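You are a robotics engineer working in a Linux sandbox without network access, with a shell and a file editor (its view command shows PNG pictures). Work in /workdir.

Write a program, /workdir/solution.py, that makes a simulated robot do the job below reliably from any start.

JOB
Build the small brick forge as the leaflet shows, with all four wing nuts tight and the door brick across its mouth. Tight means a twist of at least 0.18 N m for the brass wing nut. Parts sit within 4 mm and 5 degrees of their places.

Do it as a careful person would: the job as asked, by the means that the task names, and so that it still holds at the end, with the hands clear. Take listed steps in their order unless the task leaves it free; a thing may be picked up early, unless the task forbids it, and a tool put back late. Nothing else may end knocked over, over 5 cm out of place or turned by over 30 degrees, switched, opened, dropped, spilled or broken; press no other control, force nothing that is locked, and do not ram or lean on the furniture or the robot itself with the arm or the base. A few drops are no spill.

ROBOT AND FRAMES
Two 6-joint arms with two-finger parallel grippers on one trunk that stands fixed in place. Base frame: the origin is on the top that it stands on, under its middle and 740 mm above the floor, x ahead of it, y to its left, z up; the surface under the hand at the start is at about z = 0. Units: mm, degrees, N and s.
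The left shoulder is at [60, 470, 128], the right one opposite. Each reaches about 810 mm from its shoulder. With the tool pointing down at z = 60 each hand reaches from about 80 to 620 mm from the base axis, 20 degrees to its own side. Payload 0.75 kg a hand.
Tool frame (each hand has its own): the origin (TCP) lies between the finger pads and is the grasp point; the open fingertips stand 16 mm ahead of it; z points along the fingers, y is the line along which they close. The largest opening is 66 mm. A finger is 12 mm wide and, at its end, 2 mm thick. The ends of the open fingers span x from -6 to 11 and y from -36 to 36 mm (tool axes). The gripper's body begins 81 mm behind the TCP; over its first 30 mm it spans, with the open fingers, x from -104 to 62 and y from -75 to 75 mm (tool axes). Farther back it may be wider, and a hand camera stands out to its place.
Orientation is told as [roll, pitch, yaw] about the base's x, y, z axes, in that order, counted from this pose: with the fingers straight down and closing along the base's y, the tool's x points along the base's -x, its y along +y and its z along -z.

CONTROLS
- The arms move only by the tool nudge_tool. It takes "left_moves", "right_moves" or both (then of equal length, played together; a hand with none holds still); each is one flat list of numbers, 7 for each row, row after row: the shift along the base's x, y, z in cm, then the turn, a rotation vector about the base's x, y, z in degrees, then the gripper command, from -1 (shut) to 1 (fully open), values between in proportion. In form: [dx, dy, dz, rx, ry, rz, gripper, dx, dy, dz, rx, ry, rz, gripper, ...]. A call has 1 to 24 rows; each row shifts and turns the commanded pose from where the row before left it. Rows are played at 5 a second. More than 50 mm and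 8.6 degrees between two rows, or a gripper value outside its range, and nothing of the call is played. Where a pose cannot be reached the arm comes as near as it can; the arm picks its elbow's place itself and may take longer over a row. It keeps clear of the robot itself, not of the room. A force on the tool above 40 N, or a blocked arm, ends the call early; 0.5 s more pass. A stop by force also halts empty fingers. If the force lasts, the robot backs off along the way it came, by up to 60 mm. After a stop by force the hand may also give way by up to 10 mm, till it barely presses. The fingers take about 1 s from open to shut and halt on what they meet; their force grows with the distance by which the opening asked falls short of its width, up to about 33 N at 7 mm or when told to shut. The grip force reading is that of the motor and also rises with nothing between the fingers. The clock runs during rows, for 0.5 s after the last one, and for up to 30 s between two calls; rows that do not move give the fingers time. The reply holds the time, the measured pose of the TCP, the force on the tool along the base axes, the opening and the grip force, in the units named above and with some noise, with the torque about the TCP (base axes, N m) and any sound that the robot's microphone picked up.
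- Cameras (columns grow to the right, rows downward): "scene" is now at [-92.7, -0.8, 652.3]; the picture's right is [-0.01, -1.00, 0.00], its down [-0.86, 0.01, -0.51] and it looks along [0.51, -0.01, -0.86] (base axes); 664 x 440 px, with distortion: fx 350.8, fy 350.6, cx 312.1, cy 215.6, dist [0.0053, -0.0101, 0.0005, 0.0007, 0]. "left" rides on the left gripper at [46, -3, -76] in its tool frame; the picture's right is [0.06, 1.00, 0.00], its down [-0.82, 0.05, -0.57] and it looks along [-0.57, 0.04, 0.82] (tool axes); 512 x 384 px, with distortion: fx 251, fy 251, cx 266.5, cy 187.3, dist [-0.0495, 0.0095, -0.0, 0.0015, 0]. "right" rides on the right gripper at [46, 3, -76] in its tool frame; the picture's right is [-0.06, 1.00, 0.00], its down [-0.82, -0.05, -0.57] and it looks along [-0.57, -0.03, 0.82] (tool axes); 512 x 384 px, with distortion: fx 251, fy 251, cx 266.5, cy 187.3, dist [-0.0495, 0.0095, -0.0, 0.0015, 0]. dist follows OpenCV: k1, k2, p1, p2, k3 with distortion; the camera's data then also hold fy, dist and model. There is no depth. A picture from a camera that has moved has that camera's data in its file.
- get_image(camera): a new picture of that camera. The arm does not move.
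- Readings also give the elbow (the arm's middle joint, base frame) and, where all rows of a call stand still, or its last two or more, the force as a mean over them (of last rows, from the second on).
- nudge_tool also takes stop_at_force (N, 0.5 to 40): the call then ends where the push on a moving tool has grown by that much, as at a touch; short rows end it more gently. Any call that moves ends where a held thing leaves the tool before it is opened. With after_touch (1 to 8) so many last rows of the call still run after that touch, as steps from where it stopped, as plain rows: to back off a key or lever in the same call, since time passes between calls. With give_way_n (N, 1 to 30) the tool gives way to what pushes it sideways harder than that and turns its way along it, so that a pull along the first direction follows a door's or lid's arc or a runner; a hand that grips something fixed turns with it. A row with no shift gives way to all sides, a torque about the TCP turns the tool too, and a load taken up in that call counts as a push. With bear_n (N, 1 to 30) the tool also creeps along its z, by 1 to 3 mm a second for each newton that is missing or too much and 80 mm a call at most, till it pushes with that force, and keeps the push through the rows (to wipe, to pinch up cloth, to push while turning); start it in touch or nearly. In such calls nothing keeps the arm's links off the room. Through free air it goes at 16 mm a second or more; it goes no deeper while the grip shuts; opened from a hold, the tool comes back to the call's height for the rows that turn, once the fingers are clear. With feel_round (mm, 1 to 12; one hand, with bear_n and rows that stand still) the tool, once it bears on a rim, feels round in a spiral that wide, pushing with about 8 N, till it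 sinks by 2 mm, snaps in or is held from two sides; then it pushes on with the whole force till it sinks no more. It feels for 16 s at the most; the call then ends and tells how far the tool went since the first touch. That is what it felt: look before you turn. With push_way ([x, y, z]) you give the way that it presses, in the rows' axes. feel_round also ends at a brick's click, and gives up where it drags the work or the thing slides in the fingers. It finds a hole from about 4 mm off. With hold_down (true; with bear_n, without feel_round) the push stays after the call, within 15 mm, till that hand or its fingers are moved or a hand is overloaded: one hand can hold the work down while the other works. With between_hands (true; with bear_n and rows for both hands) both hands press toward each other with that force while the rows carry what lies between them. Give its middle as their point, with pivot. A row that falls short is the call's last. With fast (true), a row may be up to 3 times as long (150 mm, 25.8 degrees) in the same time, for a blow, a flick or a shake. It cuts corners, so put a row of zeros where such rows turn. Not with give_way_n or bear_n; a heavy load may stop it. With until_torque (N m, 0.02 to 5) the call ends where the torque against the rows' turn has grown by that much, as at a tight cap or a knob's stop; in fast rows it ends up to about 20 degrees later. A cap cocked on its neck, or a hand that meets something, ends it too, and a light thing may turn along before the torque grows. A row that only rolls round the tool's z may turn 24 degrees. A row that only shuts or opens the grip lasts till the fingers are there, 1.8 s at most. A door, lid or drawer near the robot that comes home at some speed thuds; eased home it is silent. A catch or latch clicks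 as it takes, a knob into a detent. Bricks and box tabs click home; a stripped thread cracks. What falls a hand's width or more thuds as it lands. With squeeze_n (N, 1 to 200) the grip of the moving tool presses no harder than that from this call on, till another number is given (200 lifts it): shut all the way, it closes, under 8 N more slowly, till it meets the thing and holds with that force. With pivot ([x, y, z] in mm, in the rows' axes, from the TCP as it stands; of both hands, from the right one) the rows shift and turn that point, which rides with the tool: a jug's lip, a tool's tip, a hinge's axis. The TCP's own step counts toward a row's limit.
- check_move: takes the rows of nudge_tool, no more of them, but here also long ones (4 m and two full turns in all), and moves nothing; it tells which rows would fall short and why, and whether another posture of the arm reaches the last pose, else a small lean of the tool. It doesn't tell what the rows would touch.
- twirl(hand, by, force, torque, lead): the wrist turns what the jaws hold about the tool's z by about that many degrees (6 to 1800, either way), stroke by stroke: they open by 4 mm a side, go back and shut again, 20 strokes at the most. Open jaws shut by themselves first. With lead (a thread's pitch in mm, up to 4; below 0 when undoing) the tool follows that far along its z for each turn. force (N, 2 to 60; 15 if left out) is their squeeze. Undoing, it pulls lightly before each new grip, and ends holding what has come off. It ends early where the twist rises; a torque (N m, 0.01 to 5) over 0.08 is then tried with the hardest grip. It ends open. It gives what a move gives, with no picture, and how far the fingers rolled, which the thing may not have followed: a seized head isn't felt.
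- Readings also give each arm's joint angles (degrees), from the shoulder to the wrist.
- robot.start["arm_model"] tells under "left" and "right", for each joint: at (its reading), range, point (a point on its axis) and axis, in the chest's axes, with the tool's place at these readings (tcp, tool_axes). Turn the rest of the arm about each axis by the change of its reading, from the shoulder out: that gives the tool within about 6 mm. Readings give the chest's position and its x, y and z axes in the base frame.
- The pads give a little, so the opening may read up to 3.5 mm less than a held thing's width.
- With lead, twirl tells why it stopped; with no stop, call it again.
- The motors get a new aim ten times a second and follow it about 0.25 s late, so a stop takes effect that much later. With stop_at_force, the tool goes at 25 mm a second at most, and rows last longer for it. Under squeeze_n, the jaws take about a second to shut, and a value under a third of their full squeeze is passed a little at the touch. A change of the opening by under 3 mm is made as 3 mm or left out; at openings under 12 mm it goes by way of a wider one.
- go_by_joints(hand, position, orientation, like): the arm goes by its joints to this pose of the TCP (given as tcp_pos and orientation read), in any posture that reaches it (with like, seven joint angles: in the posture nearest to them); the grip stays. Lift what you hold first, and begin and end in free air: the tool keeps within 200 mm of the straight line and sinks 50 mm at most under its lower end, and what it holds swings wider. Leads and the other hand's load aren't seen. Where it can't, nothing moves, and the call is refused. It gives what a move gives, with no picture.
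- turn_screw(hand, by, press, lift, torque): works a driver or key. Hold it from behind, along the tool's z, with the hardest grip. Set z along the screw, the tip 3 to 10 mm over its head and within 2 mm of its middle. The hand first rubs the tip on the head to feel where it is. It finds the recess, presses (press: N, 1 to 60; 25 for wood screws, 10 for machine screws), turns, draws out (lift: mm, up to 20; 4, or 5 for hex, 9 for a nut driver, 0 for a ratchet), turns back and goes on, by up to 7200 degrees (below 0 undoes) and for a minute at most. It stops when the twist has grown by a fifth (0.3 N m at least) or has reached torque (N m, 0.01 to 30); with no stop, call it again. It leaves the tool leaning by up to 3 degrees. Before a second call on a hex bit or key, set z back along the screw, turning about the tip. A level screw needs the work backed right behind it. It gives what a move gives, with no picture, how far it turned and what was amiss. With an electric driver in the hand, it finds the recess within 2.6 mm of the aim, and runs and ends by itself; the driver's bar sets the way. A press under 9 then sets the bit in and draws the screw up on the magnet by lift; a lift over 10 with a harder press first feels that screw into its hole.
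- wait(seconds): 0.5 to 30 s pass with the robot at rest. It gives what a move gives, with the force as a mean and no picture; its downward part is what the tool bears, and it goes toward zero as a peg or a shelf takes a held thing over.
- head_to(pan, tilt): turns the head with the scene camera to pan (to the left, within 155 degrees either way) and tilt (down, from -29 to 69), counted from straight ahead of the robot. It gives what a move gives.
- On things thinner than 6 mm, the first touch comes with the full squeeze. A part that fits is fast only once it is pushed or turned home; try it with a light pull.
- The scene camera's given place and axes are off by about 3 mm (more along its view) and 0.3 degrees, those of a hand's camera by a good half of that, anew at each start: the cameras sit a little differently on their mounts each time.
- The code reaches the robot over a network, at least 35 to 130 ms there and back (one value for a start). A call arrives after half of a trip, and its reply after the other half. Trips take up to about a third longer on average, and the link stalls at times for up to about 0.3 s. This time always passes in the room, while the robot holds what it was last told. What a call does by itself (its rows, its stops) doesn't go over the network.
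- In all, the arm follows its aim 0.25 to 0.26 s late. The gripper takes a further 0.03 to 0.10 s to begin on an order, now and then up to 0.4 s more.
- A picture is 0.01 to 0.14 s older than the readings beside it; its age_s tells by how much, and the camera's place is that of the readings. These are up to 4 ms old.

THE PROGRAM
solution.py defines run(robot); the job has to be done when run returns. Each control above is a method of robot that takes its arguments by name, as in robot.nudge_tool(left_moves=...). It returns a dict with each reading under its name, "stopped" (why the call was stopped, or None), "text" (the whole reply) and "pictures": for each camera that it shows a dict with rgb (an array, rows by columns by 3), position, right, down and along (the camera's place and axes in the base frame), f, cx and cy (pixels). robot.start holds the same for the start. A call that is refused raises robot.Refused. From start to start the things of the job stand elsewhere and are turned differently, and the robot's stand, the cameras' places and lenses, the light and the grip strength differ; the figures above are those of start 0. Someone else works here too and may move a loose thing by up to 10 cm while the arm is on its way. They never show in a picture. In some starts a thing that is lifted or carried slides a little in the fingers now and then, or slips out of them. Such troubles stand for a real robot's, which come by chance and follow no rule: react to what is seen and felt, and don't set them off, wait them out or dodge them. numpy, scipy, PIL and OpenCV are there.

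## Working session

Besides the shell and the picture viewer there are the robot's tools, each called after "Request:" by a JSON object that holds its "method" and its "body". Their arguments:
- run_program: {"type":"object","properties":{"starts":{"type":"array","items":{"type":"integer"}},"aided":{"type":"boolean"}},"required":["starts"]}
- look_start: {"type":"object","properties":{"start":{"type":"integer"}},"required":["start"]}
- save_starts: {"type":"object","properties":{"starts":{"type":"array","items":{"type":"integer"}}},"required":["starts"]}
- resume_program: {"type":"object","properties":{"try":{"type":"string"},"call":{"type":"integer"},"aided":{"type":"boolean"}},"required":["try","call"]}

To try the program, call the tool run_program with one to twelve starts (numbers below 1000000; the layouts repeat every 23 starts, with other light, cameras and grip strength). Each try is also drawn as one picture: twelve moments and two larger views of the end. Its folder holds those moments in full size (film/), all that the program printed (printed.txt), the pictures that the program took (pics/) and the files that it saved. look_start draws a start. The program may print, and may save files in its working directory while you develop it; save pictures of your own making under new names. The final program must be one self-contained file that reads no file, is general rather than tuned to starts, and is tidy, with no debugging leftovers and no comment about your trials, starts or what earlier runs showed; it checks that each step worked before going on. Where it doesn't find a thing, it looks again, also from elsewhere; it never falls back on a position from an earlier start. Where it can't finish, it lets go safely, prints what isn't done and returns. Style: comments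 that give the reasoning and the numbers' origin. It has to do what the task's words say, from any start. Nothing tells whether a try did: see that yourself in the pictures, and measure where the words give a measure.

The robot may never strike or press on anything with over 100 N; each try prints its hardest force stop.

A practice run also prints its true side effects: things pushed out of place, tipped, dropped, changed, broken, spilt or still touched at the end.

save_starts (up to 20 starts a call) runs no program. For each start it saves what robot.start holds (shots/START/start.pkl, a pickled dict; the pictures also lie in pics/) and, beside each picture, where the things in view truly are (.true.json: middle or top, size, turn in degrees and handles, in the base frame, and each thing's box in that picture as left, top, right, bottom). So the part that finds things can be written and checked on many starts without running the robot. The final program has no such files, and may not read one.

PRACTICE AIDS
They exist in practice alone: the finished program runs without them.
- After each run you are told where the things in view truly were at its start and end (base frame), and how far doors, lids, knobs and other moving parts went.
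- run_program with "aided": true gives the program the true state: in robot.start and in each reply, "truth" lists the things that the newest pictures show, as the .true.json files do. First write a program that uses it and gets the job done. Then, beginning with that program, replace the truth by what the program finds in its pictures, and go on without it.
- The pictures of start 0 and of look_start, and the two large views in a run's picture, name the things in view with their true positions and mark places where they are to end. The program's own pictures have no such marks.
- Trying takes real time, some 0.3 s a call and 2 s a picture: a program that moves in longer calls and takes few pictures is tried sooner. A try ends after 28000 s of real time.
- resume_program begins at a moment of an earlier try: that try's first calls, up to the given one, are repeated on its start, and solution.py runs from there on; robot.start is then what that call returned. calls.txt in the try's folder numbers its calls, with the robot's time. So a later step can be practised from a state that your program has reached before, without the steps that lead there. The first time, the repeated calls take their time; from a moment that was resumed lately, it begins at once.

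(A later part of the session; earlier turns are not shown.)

```bash
cd /workdir; wc -l src/*; cat src/00_head.py src/10_geometry.py src/20_parts.py
```

```text
    12 src/00_head.py
   213 src/10_geometry.py
    85 src/20_parts.py
   130 src/30_picture.py
   318 src/40_arm.py
   474 src/50_world.py
   452 src/60_plan.py
   203 src/70_job.py
   306 src/75_hands.py
   213 src/80_steps.py
  2406 total
import collections
import functools
import itertools
import math
import types

import cv2
import numpy as np
from numpy.linalg import norm
from scipy.linalg import block_diag
from scipy.spatial.transform import Rotation

# ---------------------------------------------------------------------------
# Geometry. A pose is a 4x4 matrix; a twist is [shift (mm), rotation vector (rad)].
# ---------------------------------------------------------------------------

X, Y, Z = np.eye(3)
DEG = math.pi / 180


def rot(vec):
    return cv2.Rodrigues(np.asarray(vec, float))[0]


def rotvec(R):
    return Rotation.from_matrix(R).as_rotvec()


def pose(p=(0, 0, 0), R=None):
    T = np.eye(4)
    T[:3, 3] = p
    if R is not None:
        T[:3, :3] = R
    return T


def turn(axis, degrees):
    return pose(R=rot(np.asarray(axis, float) * degrees * DEG))


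def flat(x, y, z, yaw):
    """The pose of a level thing at (x, y, z), turned by yaw degrees."""
    return pose((x, y, z)) @ turn(Z, yaw)


def raised(T, height):
    return pose(Z * height) @ T


def about(T, degrees):
    """A turn about the upright line through a pose."""
    return pose(T[:3, 3]) @ turn(Z, degrees) @ pose(-T[:3, 3])


def inv(T):
    return pose(-T[:3, :3].T @ T[:3, 3], T[:3, :3].T)


def move(T, P):
    return np.asarray(P, float) @ T[:3, :3].T + T[:3, 3]


def move_many(poses, P):
    return P @ np.swapaxes(poses[..., :3, :3], -1, -2) + poses[..., None, :3, 3]


def twisted(T, twist):
    """T shifted, and turned about its own origin, in the axes of its parent frame."""
    return pose(T[:3, 3] + twist[:3], rot(twist[3:]) @ T[:3, :3])


def twist_between(A, B):
    return np.r_[B[:3, 3] - A[:3, 3], rotvec(B[:3, :3] @ A[:3, :3].T)]


def gap(A, B):
    """The distance (mm) and the angle (degrees) between two poses."""
    t = twist_between(A, B)
    return norm(t[:3]), norm(t[3:]) / DEG


def heading_of(v):
    return math.atan2(v[1], v[0]) / DEG


def yaw_of(T):
    return heading_of(T[:3, 0])


def tilt_of(T):
    return math.acos(min(1.0, max(-1.0, T[2, 2]))) / DEG


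def unit(v):
    return v / np.maximum(norm(v, axis=-1, keepdims=True), 1e-12)


def skew(v):
    return np.array([[0, -v[2], v[1]], [v[2], 0, -v[0]], [-v[1], v[0], 0]])


def lever(centre, R=np.eye(3)):
    """Turns a twist about a centre, in the axes R, into one about the origin."""
    return np.block([[R, skew(centre) @ R], [0 * R, R]])


def twisted_many(T, twists):
    poses = np.tile(T, (len(twists), 1, 1))
    poses[:, :3, :3] = Rotation.from_rotvec(twists[:, 3:]).as_matrix() @ T[:3, :3]
    poses[:, :3, 3] += twists[:, :3]
    return poses


def spread(mm, degrees):
    """The covariance of a twist; each of the two is one standard deviation or three."""
    return np.diag(np.r_[np.broadcast_to(mm, 3), np.broadcast_to(degrees, 3) * DEG] ** 2)


class Solid:
    """A convex body between two polygons with the same number of corners."""

    def __init__(self, lower, upper, step=5.0):
        lower, upper = np.asarray(lower, float), np.asarray(upper, float)
        n = len(lower)
        self.corners = np.vstack([lower, upper])
        self.middle = self.corners.mean(0)
        after = np.roll(np.arange(n), -1)
        sides = np.cross(lower[after] - lower, upper - lower)
        caps = [np.cross(c[1] - c[0], c[2] - c[1]) for c in (lower, upper)]
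        normals = unit(np.vstack([sides, caps]))
        on_face = np.vstack([lower, lower[:1], upper[:1]])
        self.normals = normals * np.sign(((on_face - self.middle) * normals).sum(1))[:, None]
        self.offsets = (self.normals * on_face).sum(1)
        # Points along the edges, each with its direction and the normals of the two faces.
        self.edges = []
        for i in range(n):
            for a, b, other in ((lower[i], lower[after[i]], n), (upper[i], upper[after[i]], n + 1),
                                (lower[i], upper[i], (i - 1) % n)):
                count = max(1, round(norm(b - a) / step))
                for s in (np.arange(count) + 0.5) / count:
                    self.edges.append([a + s * (b - a), unit(b - a), self.normals[i], self.normals[other]])

    def hides(self, eye, P, slack):
        """Which of the points lie more than slack behind where their line of sight enters the body."""
        ray = P - eye
        length = norm(ray, axis=1)
        along = ray @ self.normals.T / length[:, None]
        room = self.offsets - 0.05 - self.normals @ eye
        reach = room / np.where(np.abs(along) < 1e-9, 1e-9, along)
        enter = np.where(along < 0, reach, 0).max(1)
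        leave = np.where(along >= 0, reach, np.inf).min(1)
        return (enter < leave) & (enter < length - slack)


def box(xs, ys, zs, step=5.0):
    ring = [(xs[0], ys[0]), (xs[1], ys[0]), (xs[1], ys[1]), (xs[0], ys[1])]
    return Solid([(*c, zs[0]) for c in ring], [(*c, zs[1]) for c in ring], step)


def block(length, width, height):
    return box((-length / 2, length / 2), (-width / 2, width / 2), (-height / 2, height / 2))


def shifted(solid, T, step=5.0):
    return Solid(*np.split(move(T, solid.corners), 2), step)


def cone(x, y, zs, radii, step=5.0, sides=16):
    angles = np.arange(sides) * 2 * math.pi / sides
    # The polygon is widened to the mean width of the circle that it stands for.
    wide = math.pi / sides / math.sin(math.pi / sides)
    rings = [np.c_[x + wide * r * np.cos(angles), y + wide * r * np.sin(angles), np.full(sides, z)]
             for z, r in zip(zs, radii)]
    return Solid(*rings, step)


class Shape:
    """What a camera sees of a thing: convex solids, and the rims of holes (x, y, z, radius, side).
    At the heights in seams two solids join smoothly, without an edge."""

    def __init__(self, solids, holes=(), seams=()):
        self.solids = solids
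        rows = [edge for solid in solids for edge in solid.edges]
        on_solids = len(rows)
        for x, y, z, radius, side in holes:
            for a in np.arange(16) * math.pi / 8:
                out = np.array([math.cos(a), math.sin(a), 0])
                rows.append([np.array([x, y, z]) + radius * out, np.cross(Z, out), side * Z, side * Z])
        self.rim = np.arange(len(rows)) >= on_solids
        self.points, self.tangents, self.face_a, self.face_b = np.array(rows).transpose(1, 0, 2)
        self.face_a[np.isin(self.points[:, 2], seams)] = self.face_b[np.isin(self.points[:, 2], seams)] = 0
        # Faces less than 30 degrees apart stand for a round surface: it shows only as an outline.
        self.round = ((self.face_a * self.face_b).sum(1) > math.cos(30 * DEG)) & ~self.rim
        self.corners = np.vstack([s.corners for s in solids])
        self.low, self.high = self.corners.min(0), self.corners.max(0)
        self.middle = (self.low + self.high) / 2
        self.radius = norm(self.corners - self.middle, axis=1).max()
        self.skin = np.vstack([self.corners, self.points[~self.rim]])
        self.normals = np.vstack([s.normals for s in solids])
        self.offsets = np.concatenate([s.offsets for s in solids])
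        self.firsts = np.cumsum([0] + [len(s.offsets) for s in solids[:-1]])

    def facing(self, eye, rows=slice(None)):
        """Which edge points show from an eye (or from each of several eyes)."""
        sight = unit(eye[..., None, :] - self.points[rows])
        a, b = (sight * self.face_a[rows]).sum(-1), (sight * self.face_b[rows]).sum(-1)
        return np.where(self.round[rows], (a > 0) != (b > 0), np.maximum(a, b) > 0.03)

    def distance(self, P):
        """A lower bound on the distance of points from the shape; below 0 inside it."""
        return np.maximum.reduceat(P @ self.normals.T - self.offsets, self.firsts, axis=1).min(1)


def clearance(a, A, b, B, enough):
    """The room between two shapes at the poses A and B; only values under enough are exact."""
    room = norm(move(A, a.middle) - move(B, b.middle)) - a.radius - b.radius
    if room >= enough:
        return room
    room = enough
    for one, other, T in ((a, b, inv(B) @ A), (b, a, inv(A) @ B)):
        P = move(T, one.skin)
        P = P[((P > other.low - enough) & (P < other.high + enough)).all(1)]
        if len(P):
            room = min(room, other.distance(P).min())
    return room
# ---------------------------------------------------------------------------
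# The parts and their places. Sizes (mm) are measured on the parts, places on the leaflet.
# The forge's frame lies on the table midway between the four rods; x runs from mouth to back.
# ---------------------------------------------------------------------------

FLOOR, ROD_TOP, STRAP_TOP = 38.0, 148.0, 139.0
RODS = [(x, y) for x in (51.0, -51.0) for y in (59.0, -59.0)]


class Kind:
    """A sort of thing: its shape, the colour of its first solid, and the ways it can lie on the table."""

    def __init__(self, name, count, colour, shape, rests, same=()):
        self.name, self.count, self.colour, self.shape = name, count, colour, shape
        self.rests = rests
        self.upright = rests[0]  # how it is put down for another grip
        self.righted = None  # let go from here, it drops from its side onto its foot
        self.same = [np.eye(4), *same]  # turns that leave it looking and working the same
        first = shape.solids[0]
        picks = first.corners[:: max(1, len(first.corners) // 8)]
        self.core = np.vstack([first.middle + s * (picks - first.middle) for s in (0.35, 0.75)])
        self.marks = []  # further colours that it is known by, each with the points that have it
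        self.beyond = np.zeros((0, 3))  # points just past its ends, where its colour must have stopped


def brick(name, count, size, holes=(), bore=0.0, colour="grey"):
    rims = [(x, 0, side * size[2] / 2, bore / 2, side) for x in holes for side in (1, -1)]
    rests = [pose((0, 0, size[2] / 2)), pose((0, 0, size[1] / 2)) @ turn(X, 90)]
    kind = Kind(name, count, colour, Shape([block(*size)], rims), rests, [turn(axis, 180) for axis in (Z, X, Y)])
    tilt = math.atan2(size[1], size[2]) - 12 * DEG  # 12 degrees past its balance
    kind.righted = pose(Z * (1 + (size[1] * math.sin(tilt) + size[2] * math.cos(tilt)) / 2), rot(X * tilt))
    kind.beyond = np.array([(side * (size[0] / 2 + 0.55 * size[2] + 5), y, 0) for side in (1, -1) for y in (-6, 6)])
    return kind


def wing(side):
    outline = [(5.6, 2.5), (11.6, 4.1), (15.9, 9.9), (16.5, 14.6), (14, 17.6), (10, 16.3), (5.4, 7.2)]
    return Solid(*[[(side * x, y, z) for x, z in outline] for y in (-1.6, 1.6)], step=2.0)


BASE = Kind("base", 1, "red", Shape(
    [box((-115, 84), (-85, 85), (18.5, FLOOR)), box((-135.5, 91.5), (-95, 95), (14, 18.5)),
     box((-119, -115), (-85, 85), (18.5, 46))] + [cone(x, y, (FLOOR, ROD_TOP), (3, 3), 6) for x, y in RODS]),
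    [np.eye(4)])
WALL = brick("wall brick", 4, (152, 36, 32), (51, -51), 8)
SHORT = brick("short brick", 2, (78, 36, 32))
ROOF = brick("roof brick", 2, (154, 50, 32), (59, -59), 8)
SOCKET = brick("burner brick", 1, (154, 48, 56), (0,), 23.4)
STRAP = brick("strap", 2, (150, 25, 5), (59, -59), 7.5, "dark")
STRAP.rests = [pose((0, 0, 14.5)), pose((0, 0, 2.5))]  # on the rack's bars, or on the table
STRAP.upright, STRAP.righted = STRAP.rests[1], None
DOOR = Kind("door brick", 1, "red", Shape(
    [box((-55, 55), (-16, 16), (0, 50)), cone(0, 0, (50, 61), (4, 4)), cone(0, 0, (61, 73), (9.4, 9.4))]),
    [np.eye(4), pose((0, 30, 16)) @ turn(X, 90)], [turn(Z, 180)])
COLLAR = 50.0  # the underside of the burner's collar, from its foot
BURNER = Kind("burner", 1, "grey", Shape(
    [cone(0, 0, zs, radii, sides=24) for zs, radii in (
        ((0, COLLAR), (10.5, 10.5)), ((COLLAR, 57.5), (17.5, 17.5)), ((57.5, 99.5), (10.5, 10.5)), ((99.5, 115.5), (10.5, 19)),
        ((115.5, 127), (19, 19)), ((127, 135), (6, 6)), ((135, 147), (3.7, 3.7)))], seams=(0.0, 99.5, 115.5)),
    [np.eye(4), pose((0, 73, 16.5)) @ turn(X, 88.7)])
BURNER.core = np.array([(0, 0, z) for z in (54, 65, 80, 95, 105)] + [(x, y, 118) for x in (-9, 9) for y in (-9, 9)])
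# Standing, its steel mirrors the table; then the brass nipple gives it away.
BURNER.marks = [("brass", np.array([(0, 0, z) for z in (131, 135, 139, 143)]))]
# A wing nut lies on its wings and the rim of its boss, or stands on its boss.
NUT_LYING, NUT_STANDING = pose((0, 7, 8.3)) @ turn(X, 112), np.eye(4)
NUT = Kind("wing nut", 4, "brass", Shape([cone(0, 0, (0, 8.5), (7, 5.9), 9), wing(1), wing(-1)],
                                         [(0, 0, 0, 3.6, -1), (0, 0, 8.5, 3.15, 1)]),
           [NUT_LYING, NUT_STANDING], [turn(Z, 180)])
NUT.upright, NUT.righted = NUT_STANDING, pose((0, 0, 3.2)) @ turn(X, 20)
NUT.core = np.array([(side * x, 0, z) for side in (1, -1) for x, z in ((4, 2), (4, 6), (8, 7), (11, 9), (12, 14), (14, 12))])
# Things that only have to be avoided: the leaflet, which leans back, and the burner's wooden holder.
LEAFLET = Kind("leaflet", 1, "grey", Shape([shifted(box((0, 3), (-210, 210), (0, 300)), pose((0, 0, 6)) @ turn(Y, 30), 15)]), [np.eye(4)])
HOLDER = Kind("holder", 1, "wood", Shape([box((-35, 35), (-35, 35), (0, 45))], [(0, 0, 45, 12, 1)]), [np.eye(4)])
KINDS = [BASE, LEAFLET, HOLDER, WALL, SHORT, ROOF, STRAP, NUT, SOCKET, BURNER, DOOR]
UNGUIDED = (SHORT, SOCKET, DOOR)  # no rod or hole leads these to their places

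# The leaflet's steps 2 to 11, each part with its pose in the forge's frame.
STEPS = (
    [(WALL, flat(0, y, 54, 0)) for y in (59, -59)] + [(SHORT, flat(58, 0, 54, 90))]
    + [(WALL, flat(0, y, 86, 0)) for y in (59, -59)] + [(SHORT, flat(58, 0, 86, 90))]
    + [(ROOF, flat(x, 0, 118, 90)) for x in (51, -51)]
    + [(STRAP, flat(x, 0, 136.5, 90)) for x in (51, -51)]
    + [(NUT, flat(x, y, STRAP_TOP, 0)) for x, y in RODS]
    + [(SOCKET, flat(0, 0, 130, 90)), (BURNER, flat(0, 0, 158 - COLLAR, 0)), (DOOR, flat(-95, 0, FLOOR, 90))]
)
```

```bash
cd /workdir; cat src/75_hands.py
```

```text
# ---------------------------------------------------------------------------
# Taking parts, putting them in place, and screwing the wing nuts on.
# ---------------------------------------------------------------------------

PITCH = 1.25  # of the rods' thread, in mm a turn
# N m at the wrist. The job asks for 0.18 at the nut, and the wrist's own friction takes up to 0.1.
TIGHT = 0.42
# The last joint's angle at the end of a stroke; the fork then stands this far ahead of the wings' line.
STROKE_END, FORK_LEAD = 90.0, 39.0


class Hands(Scout):
    def verify(self, arm, thing, planned):
        """Looks at a part that is about to be taken, which has to be near where the plan had it."""
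        self.world.loosen(thing, spread(1, 1) * ON_TABLE ** 2)
        picture = self.look(arm)
        if thing.local is not None and picture.supports.get(thing, 0) < 0.5:
            on_forge = thing.parent is self.world.base
            self.world.lose(thing)
            if not self.world.detect(picture, [thing.kind], planned[:3, 3], 120 + thing.shape.radius, usual=False):
                self.vanished = True
                if on_forge and self.search_forge(thing, planned):
                    raise Trouble(f"the {thing.kind.name} has shifted on the forge")
        if thing.local is not None:
            thing.local = thing.local @ min(thing.kind.same, key=lambda same: gap(planned, thing.T @ same)[1])
        if thing.local is None or max(gap(planned, thing.T)) > 14:
            raise Trouble(f"the {thing.kind.name} is not where it was")

    def grasp(self, thing, stop):
        """Looks at a part from over it, goes down round it and shuts the fingers."""
        arm, grip, world = stop.arm, stop.grip, self.world
        self.make_way(arm)
        self.attempt, planned = (arm, stop.tool), thing.T
        # The burner topples at a touch, so the first look is from over its top. Small things get a closer one.
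        first, *closer = {BURNER: (95, 45), NUT: (HOVER, 22), STRAP: (HOVER, 22), DOOR: (HOVER, 22)}.get(thing.kind, (HOVER,))
        hover = next(T for h in (first, first - 15, HOVER - 15) for T in [raised(stop.tool, h)]
                     if arm.reach(T) is not None or h == HOVER - 15)
        self.travel(arm, hover, stop.opening)
        self.verify(arm, thing, planned)
        for height in closer:
            arm.follow(arm.line(raised(thing.T @ grip.tool, height)), 14)
            self.verify(arm, thing, planned)
        if not self.plan.take_hold(arm, thing.kind, thing.T, grip, self.plan.obstacles(thing)):
            raise Trouble(f"no room for this grip on the {thing.kind.name}")
        tool = thing.T @ grip.tool
        fine = thing.kind in (NUT, STRAP)
        clear = 10 if fine else 30
        arm.follow(arm.line(raised(tool, clear)), 14)
        arm.settle(raised(tool, clear), (1.5, 1.5, 4, 1.5, 1.5, 1.5), tries=3)
        # Fingertips that go right down to the table would be held by it, so they are lined up just before.
        rest = 4.5 * (move(tool, TIPS)[2] < 6)
        ready = arm.short_of(tool, rest)
        arm.follow(arm.line(raised(ready, 2 - rest / 4)), 10, free=False)
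        if arm.miss(ready)[2] < -10:
            raise Trouble(f"the fingers met something over the {thing.kind.name}")
        off = arm.settle(ready, (0.9, 0.9, 0.9 + rest / 6, 1, 1, 1) if fine else (1.5, 1.5, 1.5, 1, 1, 1), 12 * Z, tries=5)
        if rest and off < 3:
            arm.dip(0.5 - arm.miss(tool)[2], 6)
        if off > 3 or arm.miss(tool)[2] < -5:
            raise Trouble(f"the fingers do not get down round the {thing.kind.name}")
        held = inv(arm.T) @ thing.T
        # The grip is full at 7 mm short. Stopping there lets a nut that turns drop rather than wedge on a finger.
        arm.set_opening(grip.width - 8.5 if is_lying(thing.kind, thing.T) and thing.kind is NUT else 0)
        if not -4.5 < arm.width - grip.width < 2.5:
            width = arm.width
            world.loosen(thing, spread(8, 10) * ON_TABLE ** 2)
            arm.set_opening(stop.opening)
            raise Trouble(f"the fingers closed to {width:.1f} mm on the {thing.kind.name}")
        # The pads centre the part and square it up; along them it stays where it was.
        shift = twist_between(inv(grip.tool), held) * [1, 0, 1, 0, 1, 0]
        world.set(thing, arm.T @ twisted(inv(grip.tool), shift), IN_HAND, arm)
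        arm.load, arm.grip = thing, grip

    def shove(self, thing, push):
        """Pushes a part along the table. Where it ends is left to a new look."""
        arm, planned = push.arm, thing.T
        self.make_way(arm)
        self.attempt = arm, push.tool
        self.travel(arm, raised(push.tool, 40), 0)
        self.look(arm)  # the shut fingers may hide a small part, so only one that is seen to have gone counts
        if thing.local is None or gap(planned, thing.T)[0] > 14:
            raise Trouble(f"the {thing.kind.name} is not where it was")
        tool = pose((thing.T[:3, 3] - planned[:3, 3]) * [1, 1, 0]) @ push.tool
        arm.follow(arm.line(raised(tool, 5)), 10, free=False)
        arm.settle(raised(tool, 3), (2, 2, 1, 2, 2, 2), TIPS, tries=4)
        arm.dip(-arm.miss(tool, TIPS)[2], 6)
        self.world.set_down(thing, push.outcome, 20, 20)
        thing.sketchy = True
        arm.follow(arm.line(pose(push.stroke) @ tool), 6, free=False)
        arm.follow(arm.line(pose(-8 * unit(push.stroke) + 8 * Z) @ arm.T), 10, free=False)
        self.rise(arm, 40)

    def check_load(self, arm):
        """Looks at what a hand holds, and returns the picture."""
        if arm.is_empty():
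            raise Trouble(f"the {arm.load.kind.name} has left the fingers")
        picture = self.look(arm)
        if picture.supports.get(arm.load, 0) < 0.4:
            raise Trouble(f"the {arm.load.kind.name} does not show in the fingers")
        return picture

    def check_forge(self, picture):
        """The forge has to show where it is thought to be."""
        supports = [picture.supports[thing] for thing in self.world.forge() if thing in picture.supports]
        if supports and max(supports) < 0.5:
            self.world.base.doubts += 1
            raise Trouble("the forge is not where it was")

    def place(self, goal, stop):
        """Brings the part in a hand to a goal and lets go."""
        arm, world, plan = stop.arm, self.world, self.plan
        thing, kind = arm.load, arm.load.kind
        frame = Node(local=np.eye(4)) if not goal.final else world.known(SOCKET)[0] if kind is BURNER else world.base
        local = inv(frame.T) @ goal.T

        def tool(height):
            return raised(frame.T @ local, height) @ inv(thing.local)

        self.make_way(arm)
        self.attempt = arm, stop.tool
        if goal.gate:
            self.travel(arm, plan.entry(kind, goal, tool(0)))
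            if goal.final:
                self.check_forge(self.check_load(arm))
            elif kind is not NUT:
                self.look(arm)
            stop = plan.set_in(arm, kind, goal._replace(T=frame.T @ local), plan.as_held(arm).grip, plan.obstacles(thing), 0.1)
            if stop is None:
                raise Trouble(f"the {kind.name} sits badly in the fingers")
            if goal.final and kind is NUT:
                self.start_thread(arm, tool, goal.gate)
                return
            if goal.final:
                self.thread_in(arm, tool, goal.gate)
        arm.follow(arm.line(tool(stop.drop + 2)), 9, free=not goal.final)
        if kind in UNGUIDED and goal.final:
            self.look(arm)
            arm.settle(tool(stop.drop + 2), (0.9, 0.9, 2, 1.5, 1.5, 1), tries=3)
        if arm.miss(tool(stop.drop))[2] > -12:
            arm.dip(-arm.miss(tool(stop.drop - 1))[2])
        if arm.miss(tool(stop.drop))[2] < -6:
            # The rim of a hole that is pressed against its rod can catch. Once let go, the part slides home.
            if not goal.final or kind in UNGUIDED or -arm.miss(tool(0))[2] > min(30, goal.gate - 12):
                raise Trouble(f"the {kind.name} does not go down")
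            arm.play([aim_for(arm.q)])
        arm.set_opening(stop.opening)
        arm.load = None
        world.set_down(thing, frame.T @ local, 2, 2, world.base if goal.final else None)
        if tilt_of(goal.T) > 10:  # it has dropped onto its foot, or lies on its side; a finger may be under it
            if kind is not NUT:
                arm.follow(arm.line(arm.T @ pose(-30 * Z)), 10)
            thing.sketchy = True
        self.rise(arm, 45)

    def thread_in(self, arm, tool, gate):
        """Lines a part up just over its rods or its gap, and lowers it the first few mm."""
        def ready():
            return arm.short_of(tool(gate), 4)
        thing = arm.load
        snug = {SHORT: 0.8, SOCKET: 0.6, DOOR: 1.0}.get(thing.kind, 0.45)
        slack = (snug, snug, 1.5, 0.7, 0.7, snug * (8 if thing.kind is BURNER else 0.8))
        for _ in range(8):
            arm.follow(arm.line(ready()), 10)
            self.check_load(arm)
            foot = move(thing.local, Z * thing.shape.low[2])
            arm.settle(ready(), slack, foot)
            arm.dip(11 - arm.miss(ready(), foot)[2], 6)
            if arm.miss(tool(gate), foot)[2] > 2.5:
                return
            self.check_load(arm)
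            arm.dip(-5, 6)
        raise Trouble(f"the {thing.kind.name} does not go in")

    def start_thread(self, arm, tool, gate):
        """Sets a nut on its rod and turns it, lightly pressed, till it holds against a pull. Then lets go."""
        def turned(angle, height):
            return about(tool(0) @ nut.local, -angle) @ tool(height)

        def reached(angle):
            return arm.reach(turned(angle, gate + 4)) is not None
        nut = arm.load
        # Each new try begins where the last one ended, as far round as the arm can follow.
        ahead, back = (list(itertools.takewhile(reached, way * np.arange(0, 181, 15))) for way in (1, -1))
        first = min(0, max(ahead, default=0) - FIRST_TURN)
        starts = [a for a in dict.fromkeys(ahead + back) if (a - first) % FIRST_TURN == 0 and a + FIRST_TURN in ahead + back]
        for angle in itertools.islice(itertools.cycle(starts), 6):
            arm.follow(arm.arc(tool(0) @ nut.local, arm.short_of(turned(angle, gate), 3)), 12)
            self.check_load(arm)
            if is_askew(arm):
                raise Trouble("the wing nut has turned askew in the fingers")
            foot, ready = nut.local[:3, 3], arm.short_of(turned(angle, gate), 3)
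            arm.settle(ready, (0.5, 0.5, 1.5, 1, 1, 4), foot)
            arm.dip(7 - arm.miss(ready, foot)[2], 6)
            arm.follow([arm.angles_for(turned(angle + a, gate - 3.5)) for a in np.linspace(0, FIRST_TURN, 7)[1:]], 20, free=False)
            low = move(arm.T, foot)[2]
            arm.dip(-7, 6)
            if move(arm.T, foot)[2] - low < 2.5 and arm.width > 25:
                on_rod = raised(tool(0) @ nut.local, gate - 1)
                self.world.set(nut, flat(*on_rod[:3, 3], yaw_of(arm.T @ nut.local)), spread(0.5, (1, 1, 5)), self.world.base)
                nut.built_in, arm.load, arm.opening = True, None, PAST_WINGS
                arm.play([aim_for(arm.q)], rests=2)
                self.rise(arm, 25)
                return
        raise Trouble("the wing nut's thread does not take")

    def screw_down(self, nut):
        """Turns a nut that has taken the thread till it is seated and tight."""
        arm, R = self.plan.fork(nut)
        self.make_way(arm)
        self.attempt = arm, pose((*nut.T[:2, 3], ROD_TOP))
        tight, stiff, low = False, False, 0
        for _ in range(18):
            over = raised(astride(nut.T[:3, 3], R), 28)
            if norm(arm.miss(over)[:3]) > 25:
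                self.travel(arm, arm.tool_at(self.fork_angles(arm, nut, over)), PAST_WINGS)
            else:
                arm.opening = PAST_WINGS
                arm.follow([np.r_[arm.angles_for(over)[:5], arm.q[5]]], 14)
            left = self.height_of(arm, nut)
            if tight and left < 3:
                return
            # A long stroke with shut fingers can drag the forge, so the fork goes on till it feels the seat.
            low = low + 1 if left < 2 else 0
            if stiff or low % 4 == 3:
                tight, stiff = self.tighten(arm, nut, R), False
            else:
                tight, stiff = False, self.run_down(arm, nut, R, int(np.clip(left / (PITCH / 2) + 1, 3, 7)))
        raise Trouble("the wing nut does not get tight")

    def height_of(self, arm, nut):
        """Looks at a nut on its rod, and returns how far it still is over the strap."""
        world, was = self.world, nut.local
        for mm, degrees in ((1, 10), (3, 50), (3, 50)):
            world.set(nut, world.base.T @ was, spread((0.4, 0.4, mm), (0.5, 0.5, degrees)), world.base)
            picture = self.look(arm)
            self.check_forge(picture)
            if picture.supports.get(nut, 0) > 0.55:
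                return nut.local[2, 3] - STRAP_TOP
        if world.tint(picture, NUT, inv(picture.eye.T) @ nut.T) < 0.15:  # no brass there at all
            world.lose(nut)
        raise Trouble("the wing nut does not show on its rod")

    def fork_angles(self, arm, nut, T):
        """The angles for a pose of the tool, rolled back as far as it can with the wings along the pads."""
        q = np.r_[arm.angles_for(T)[:5], 0]
        q[5] = (yaw_of(inv(arm.tool_at(q)) @ nut.T) + 160) % 180 - 160
        return q

    def run_down(self, arm, nut, R, strokes):
        """Spins a nut down by half turns: the fingers, a little apart, push its wings round like a fork.
        Returns whether it has become stiff."""
        trim = np.zeros(3)
        for _ in range(strokes):
            goal = astride(nut.T[:3, 3], R)
            low, high = (self.fork_angles(arm, nut, pose(trim + Z * h) @ goal) for h in (0, 10))
            high[5] = low[5]
            arm.set_aim(aim_for(high))
            arm.opening = FORK
            arm.play([aim_for(low)], rests=2)
            astray = abs(arm.width - FORK) > 3
            stiff = not astray and arm.roll(STROKE_END, pace=36, until_torque=0.15)
            miss = arm.miss(goal, TIPS)[:3]
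            pushed = max(0, arm.q[5] - FORK_LEAD - low[5])
            nut.local = raised(nut.local, -PITCH * pushed / 360) @ turn(Z, -pushed)
            arm.opening = PAST_WINGS
            arm.play([aim_for(np.r_[high[:5], arm.q[5] - 5])], rests=2)
            if stiff or astray or norm(miss) > 6:
                return bool(stiff)
            trim = np.clip(trim + 0.35 * miss, -3, 3)
        return False

    def tighten(self, arm, nut, R):
        """One slow stroke with the fingers shut on the boss. Returns whether the nut has taken the full twist."""
        goal = astride(nut.T[:3, 3], R, 0)
        low, high = (self.fork_angles(arm, nut, raised(goal, h)) for h in (0, 10))
        high[5] = low[5]
        arm.set_aim(aim_for(high))
        arm.opening = 24
        arm.follow([low], 10, free=False)
        arm.settle(arm.tool_at(low), (1.2, 1.2, 3, 2, 2, 8), TIPS, tries=3)
        for _ in range(3):
            if arm.miss(goal, TIPS)[2] < -1.2:
                arm.dip(-arm.miss(goal, TIPS)[2], 6, free=True)
        arm.opening = 8
        arm.play([aim_for(arm.q)], rests=3)

        def gripping():  # the boss is 11 to 14 mm thick, and the wings wedge the fingers apart as they bear
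            return 9 < arm.width < 23 and norm(arm.miss(goal, TIPS)[:2]) < 4.5
        tight, before = False, 0
        deep = arm.miss(goal, TIPS)[2] > -2.5  # a finger that rides up on a wing would lever the forge away
        if deep and gripping() and arm.roll(min(low[5] + 200, STROKE_END + 30), pace=20, until_torque=0.2):
            for _ in range(10):
                if not gripping():
                    break
                if arm.twist > TIGHT or min(arm.twist, before) > 0.9 * TIGHT:
                    arm.call("wait", seconds=0.5)
                    tight = arm.twist > 0.8 * TIGHT
                    if tight:
                        break
                before = arm.twist
                arm.roll(arm.aim[5] + 4)
        pushed = max(0, arm.q[5] - 10 - low[5])
        nut.local = raised(nut.local, -PITCH * pushed / 360) @ turn(Z, -pushed)
        arm.opening = 30
        arm.play([aim_for(arm.q)], rests=2)
        return tight
```

```bash
cd /workdir; cat src/80_steps.py
```

```text
# ---------------------------------------------------------------------------
# The job, step by step.
# ---------------------------------------------------------------------------


def sits_well(thing, place):
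    """Whether a part on the forge is near enough to its place. The job allows 4 mm and a picture errs by about 1;
    a part that will not come closer gets more of the 4. One that is guided is either home or stuck well above."""
    allowed = min(3.6, 2 + 0.4 * thing.failures) if thing.kind in UNGUIDED else 4.5
    angle = min(gap(thing.local @ same, place)[1] for same in thing.kind.same)
    return gap(thing.local, place)[0] < allowed and (angle < 4 or thing.kind is BURNER)


class Job(Hands):
    def __init__(self, robot):
        super().__init__(robot)
        self.parts = {}  # the part that was chosen for each step
        self.done = set()

    def build(self):
        self.survey()
        if not self.world.known(BASE):
            self.seek(BASE)
        self.calibrate()
        if self.missing():  # the strip behind the base is hidden from the head
            self.look_for(self.world.base.T[:3, 3] + 150 * X, self.missing())
        for number in range(len(STEPS)):
            self.step(number)

    def step(self, number):
        """Works at a step, by whatever the state of its part calls for, till it is done."""
        kind, place = STEPS[number]
        trouble, last, patience = None, "it is not in its place", 24
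        while patience > 0:
            patience -= 1
            self.attempt = None
            try:
                if trouble:
                    trouble = None
                    self.recover()
                part = self.parts.get(number)
                if part and part.built_in:
                    if kind is NUT:
                        self.screw_down(part)
                    self.done.add(number)
                    return
                self.advance(number, kind, place)
            except (Trouble, self.robot.Refused) as error:
                trouble = last = error
                # What the robot could not reach once, it will not reach the next time either.
                self.plan.mishaps += [self.attempt] * (0 if not self.attempt else 4 if "reach" in str(error) else 1)
                patience -= 12 * isinstance(error, Missing)  # the whole table is searched twice at the most
        raise Trouble(f"gave up on the {kind.name}: {last}")

    def advance(self, number, kind, place):
        """Finds the part for a step, or brings it one pick and place nearer."""
        world = self.world
        held = [arm.load for arm in world.arms if arm.load]
        if not held:
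            self.glance()
            if self.rescue(number):
                return
        if not self.loose(kind):
            self.seek(kind)
        goal = forge_goal(kind, world.base.T @ place)
        if kind is BURNER:  # it goes where the hole has come to lie
            goal.T[:2, 3] = world.known(SOCKET)[0].T[:2, 3]
        astray = [thing for thing in self.loose(kind) if thing.parent is world.base]  # in the way of any other
        for thing in held or astray or sorted(self.loose(kind), key=lambda t: (self.plan.is_awkward(t), norm(t.T[:2, 3] - goal.T[:2, 3]))):
            if thing.sketchy:
                self.inspect(thing)
                return
            self.parts[number] = thing
            if thing.parent is world.base and sits_well(thing, inv(world.base.T) @ goal.T):
                thing.built_in = True
                return
            if thing.parent is None and self.free_up(thing):
                return
            way = self.plan.touch_up(thing, goal) or self.plan.route(thing, goal)
            if way:
                self.carry(thing, way)
                return
        raise Trouble(f"no way to bring the {kind.name} to its place")

    def to_come(self, first, last=None):
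        """The shapes and poses of the parts of these steps, as they will stand in the forge."""
        return [(kind.shape, self.world.base.T @ place) for kind, place in STEPS[first:last]]

    def rescue(self, number):
        """Takes away a part that the growing forge would wall in. Returns whether there was anything to do."""
        world, plan = self.world, self.plan
        due = {kind: step for step, (kind, _) in enumerate(STEPS)}
        for thing in world.known():
            # A hand spans 112 mm from its axis, so only what lies that near the base can be walled in.
            if (thing.parent or due.get(thing.kind, 0) <= number or number >= due[STRAP]
                    or clearance(thing.shape, thing.T, BASE.shape, world.base.T, 110) >= 110):
                continue
            if thing.sketchy:
                self.inspect(thing)
                return True
            gone = [t for t in world.known() if not t.built_in and due.get(t.kind, len(STEPS)) < due[thing.kind]]
            later = plan.obstacles(thing, *gone) + self.to_come(number, min(due[thing.kind], due[STRAP] + 1))
            if plan.effort(thing.kind, thing.T, later) > 3.5 and (self.free_up(thing) or self.put_aside(thing)):
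                return True
        return False

    def put_aside(self, thing, *others):
        """Takes a part away from the forge and from some others. Returns whether there was a way to."""
        if thing.sketchy:
            self.inspect(thing)
            return True
        way = self.plan.aside(thing, [(BERTH, flat(*t.T[:2, 3], 0, 0)) for t in (self.world.base, *others)])
        if way:
            self.carry(thing, way)
        return bool(way)

    def free_up(self, thing):
        """For a part that can hardly be taken, puts aside a neighbour that is in the way, or else pushes
        the part itself. Returns whether it did."""
        if not self.plan.is_awkward(thing):
            return False
        others = [t for t in self.world.known() if t is not thing and t.parent is None and t.kind not in (BASE, LEAFLET, HOLDER)]
        others = sorted(others, key=lambda t: norm(t.T[:2, 3] - thing.T[:2, 3]))[:4]
        for some in [*itertools.combinations(others, 1), *itertools.combinations(others, 2)]:
            if not self.plan.is_awkward(thing, *some) and self.put_aside(some[0], thing):
                return True
        push = thing.kind is not BURNER and self.plan.shove(thing)  # the burner would topple
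        if push:
            self.shove(thing, push)
        return bool(push)

    def carry(self, thing, way):
        """One pick and place."""
        _, pick, end, place = way
        base = self.world.base
        local = inv(base.T) @ end.T
        if thing is not pick.arm.load:
            self.grasp(thing, pick)
            if end.gate:
                self.lift_clear(pick.arm, 30)
                self.check_load(pick.arm)
        thing.failures += end.final or thing.failures % 3 == 2
        self.place(end._replace(T=base.T @ local) if end.final else end, place)
        if end.final and thing.kind is not NUT:
            self.check_place(pick.arm, thing, local)
            thing.built_in = True

    def check_place(self, arm, thing, local):
        """Looks whether a part that was let go sits in its place. It is first tried there, and only then sought around it."""
        world = self.world
        if thing.kind in UNGUIDED:
            near, wide = spread((1.5, 1.5, 0.4), (0.3, 0.3, 1.5)), spread(6, (4, 4, 6))
        else:  # it can only have stuck on its way down
            near, wide = spread((0.75, 0.75, 0.2), (0.15, 0.15, 0.75)), spread((1, 1, 12), (2.5, 2.5, 1))
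        for attempt in range(2):
            world.set(thing, world.base.T @ local, near, world.base)
            picture = self.look(arm) if attempt == 0 else self.view_by_either(thing.T[:3, 3], 90) or self.look(arm)
            support = picture.supports.get(thing, 0)
            if support < 0.55:
                world.set(thing, world.base.T @ local, wide, world.base)
                if world.fit(picture, [thing]).get(thing, 0) < max(0.55, support + 0.2):
                    continue
            if sits_well(thing, local):
                return
            if attempt:
                raise Trouble("the {} sits {:.1f} mm and {:.1f} degrees off".format(thing.kind.name, *gap(thing.local, local)))
        if support < 0.3:
            world.lose(thing)
            self.vanished = not self.search_forge(thing, world.base.T @ local)
            raise Trouble(f"the {thing.kind.name} does not show in its place")
        world.set(thing, world.base.T @ local, near, world.base)

    def recover(self):
        """Frees the hands after something went wrong, and finds out what they still hold."""
        world = self.world
        for arm in world.arms:
            arm.call("wait", seconds=0.5)
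            arm.bend_elbow()
            thing = arm.load
            if thing and arm.is_empty():
                world.set_down(thing, flat(*thing.T[:2, 3], 0, yaw_of(thing.T)) @ thing.kind.upright, 20, 20)
                thing.sketchy, arm.load = True, None
            if not arm.load and arm.width < 24:
                arm.set_opening(30)
            self.lift_clear(arm, 0)
            if self.vanished:  # it may now stand anywhere near, up to the burner's height
                self.rise(arm, max(0.0, 165 - move(arm.T, TIPS)[2]))
        if world.base.doubts:
            self.survey()

    def finish(self):
        """Puts down what a hand still holds, takes the hands away and tells how things stand."""
        for arm in self.world.arms:
            try:
                if arm.load:
                    way = self.plan.relay(arm.load, [self.plan.as_held(arm)], [], self.plan.obstacles(arm.load))
                    if way:
                        self.place(*way[2:])
                self.lift_clear(arm, 0)
                self.park(arm)
            except (Trouble, self.robot.Refused) as trouble:
                print(f"The {arm.side} hand could not be cleared: {trouble}.")
        left = [STEPS[number][0].name for number in range(len(STEPS)) if number not in self.done]
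        print("Not done: " + ", ".join(left) + "." if left else "The forge is built and its wing nuts are tight.")


def run(robot):
    job = Job(robot)
    try:
        job.build()
    except (Trouble, robot.Refused) as trouble:
        print(f"Stopped: {trouble}.")
    job.finish()
```

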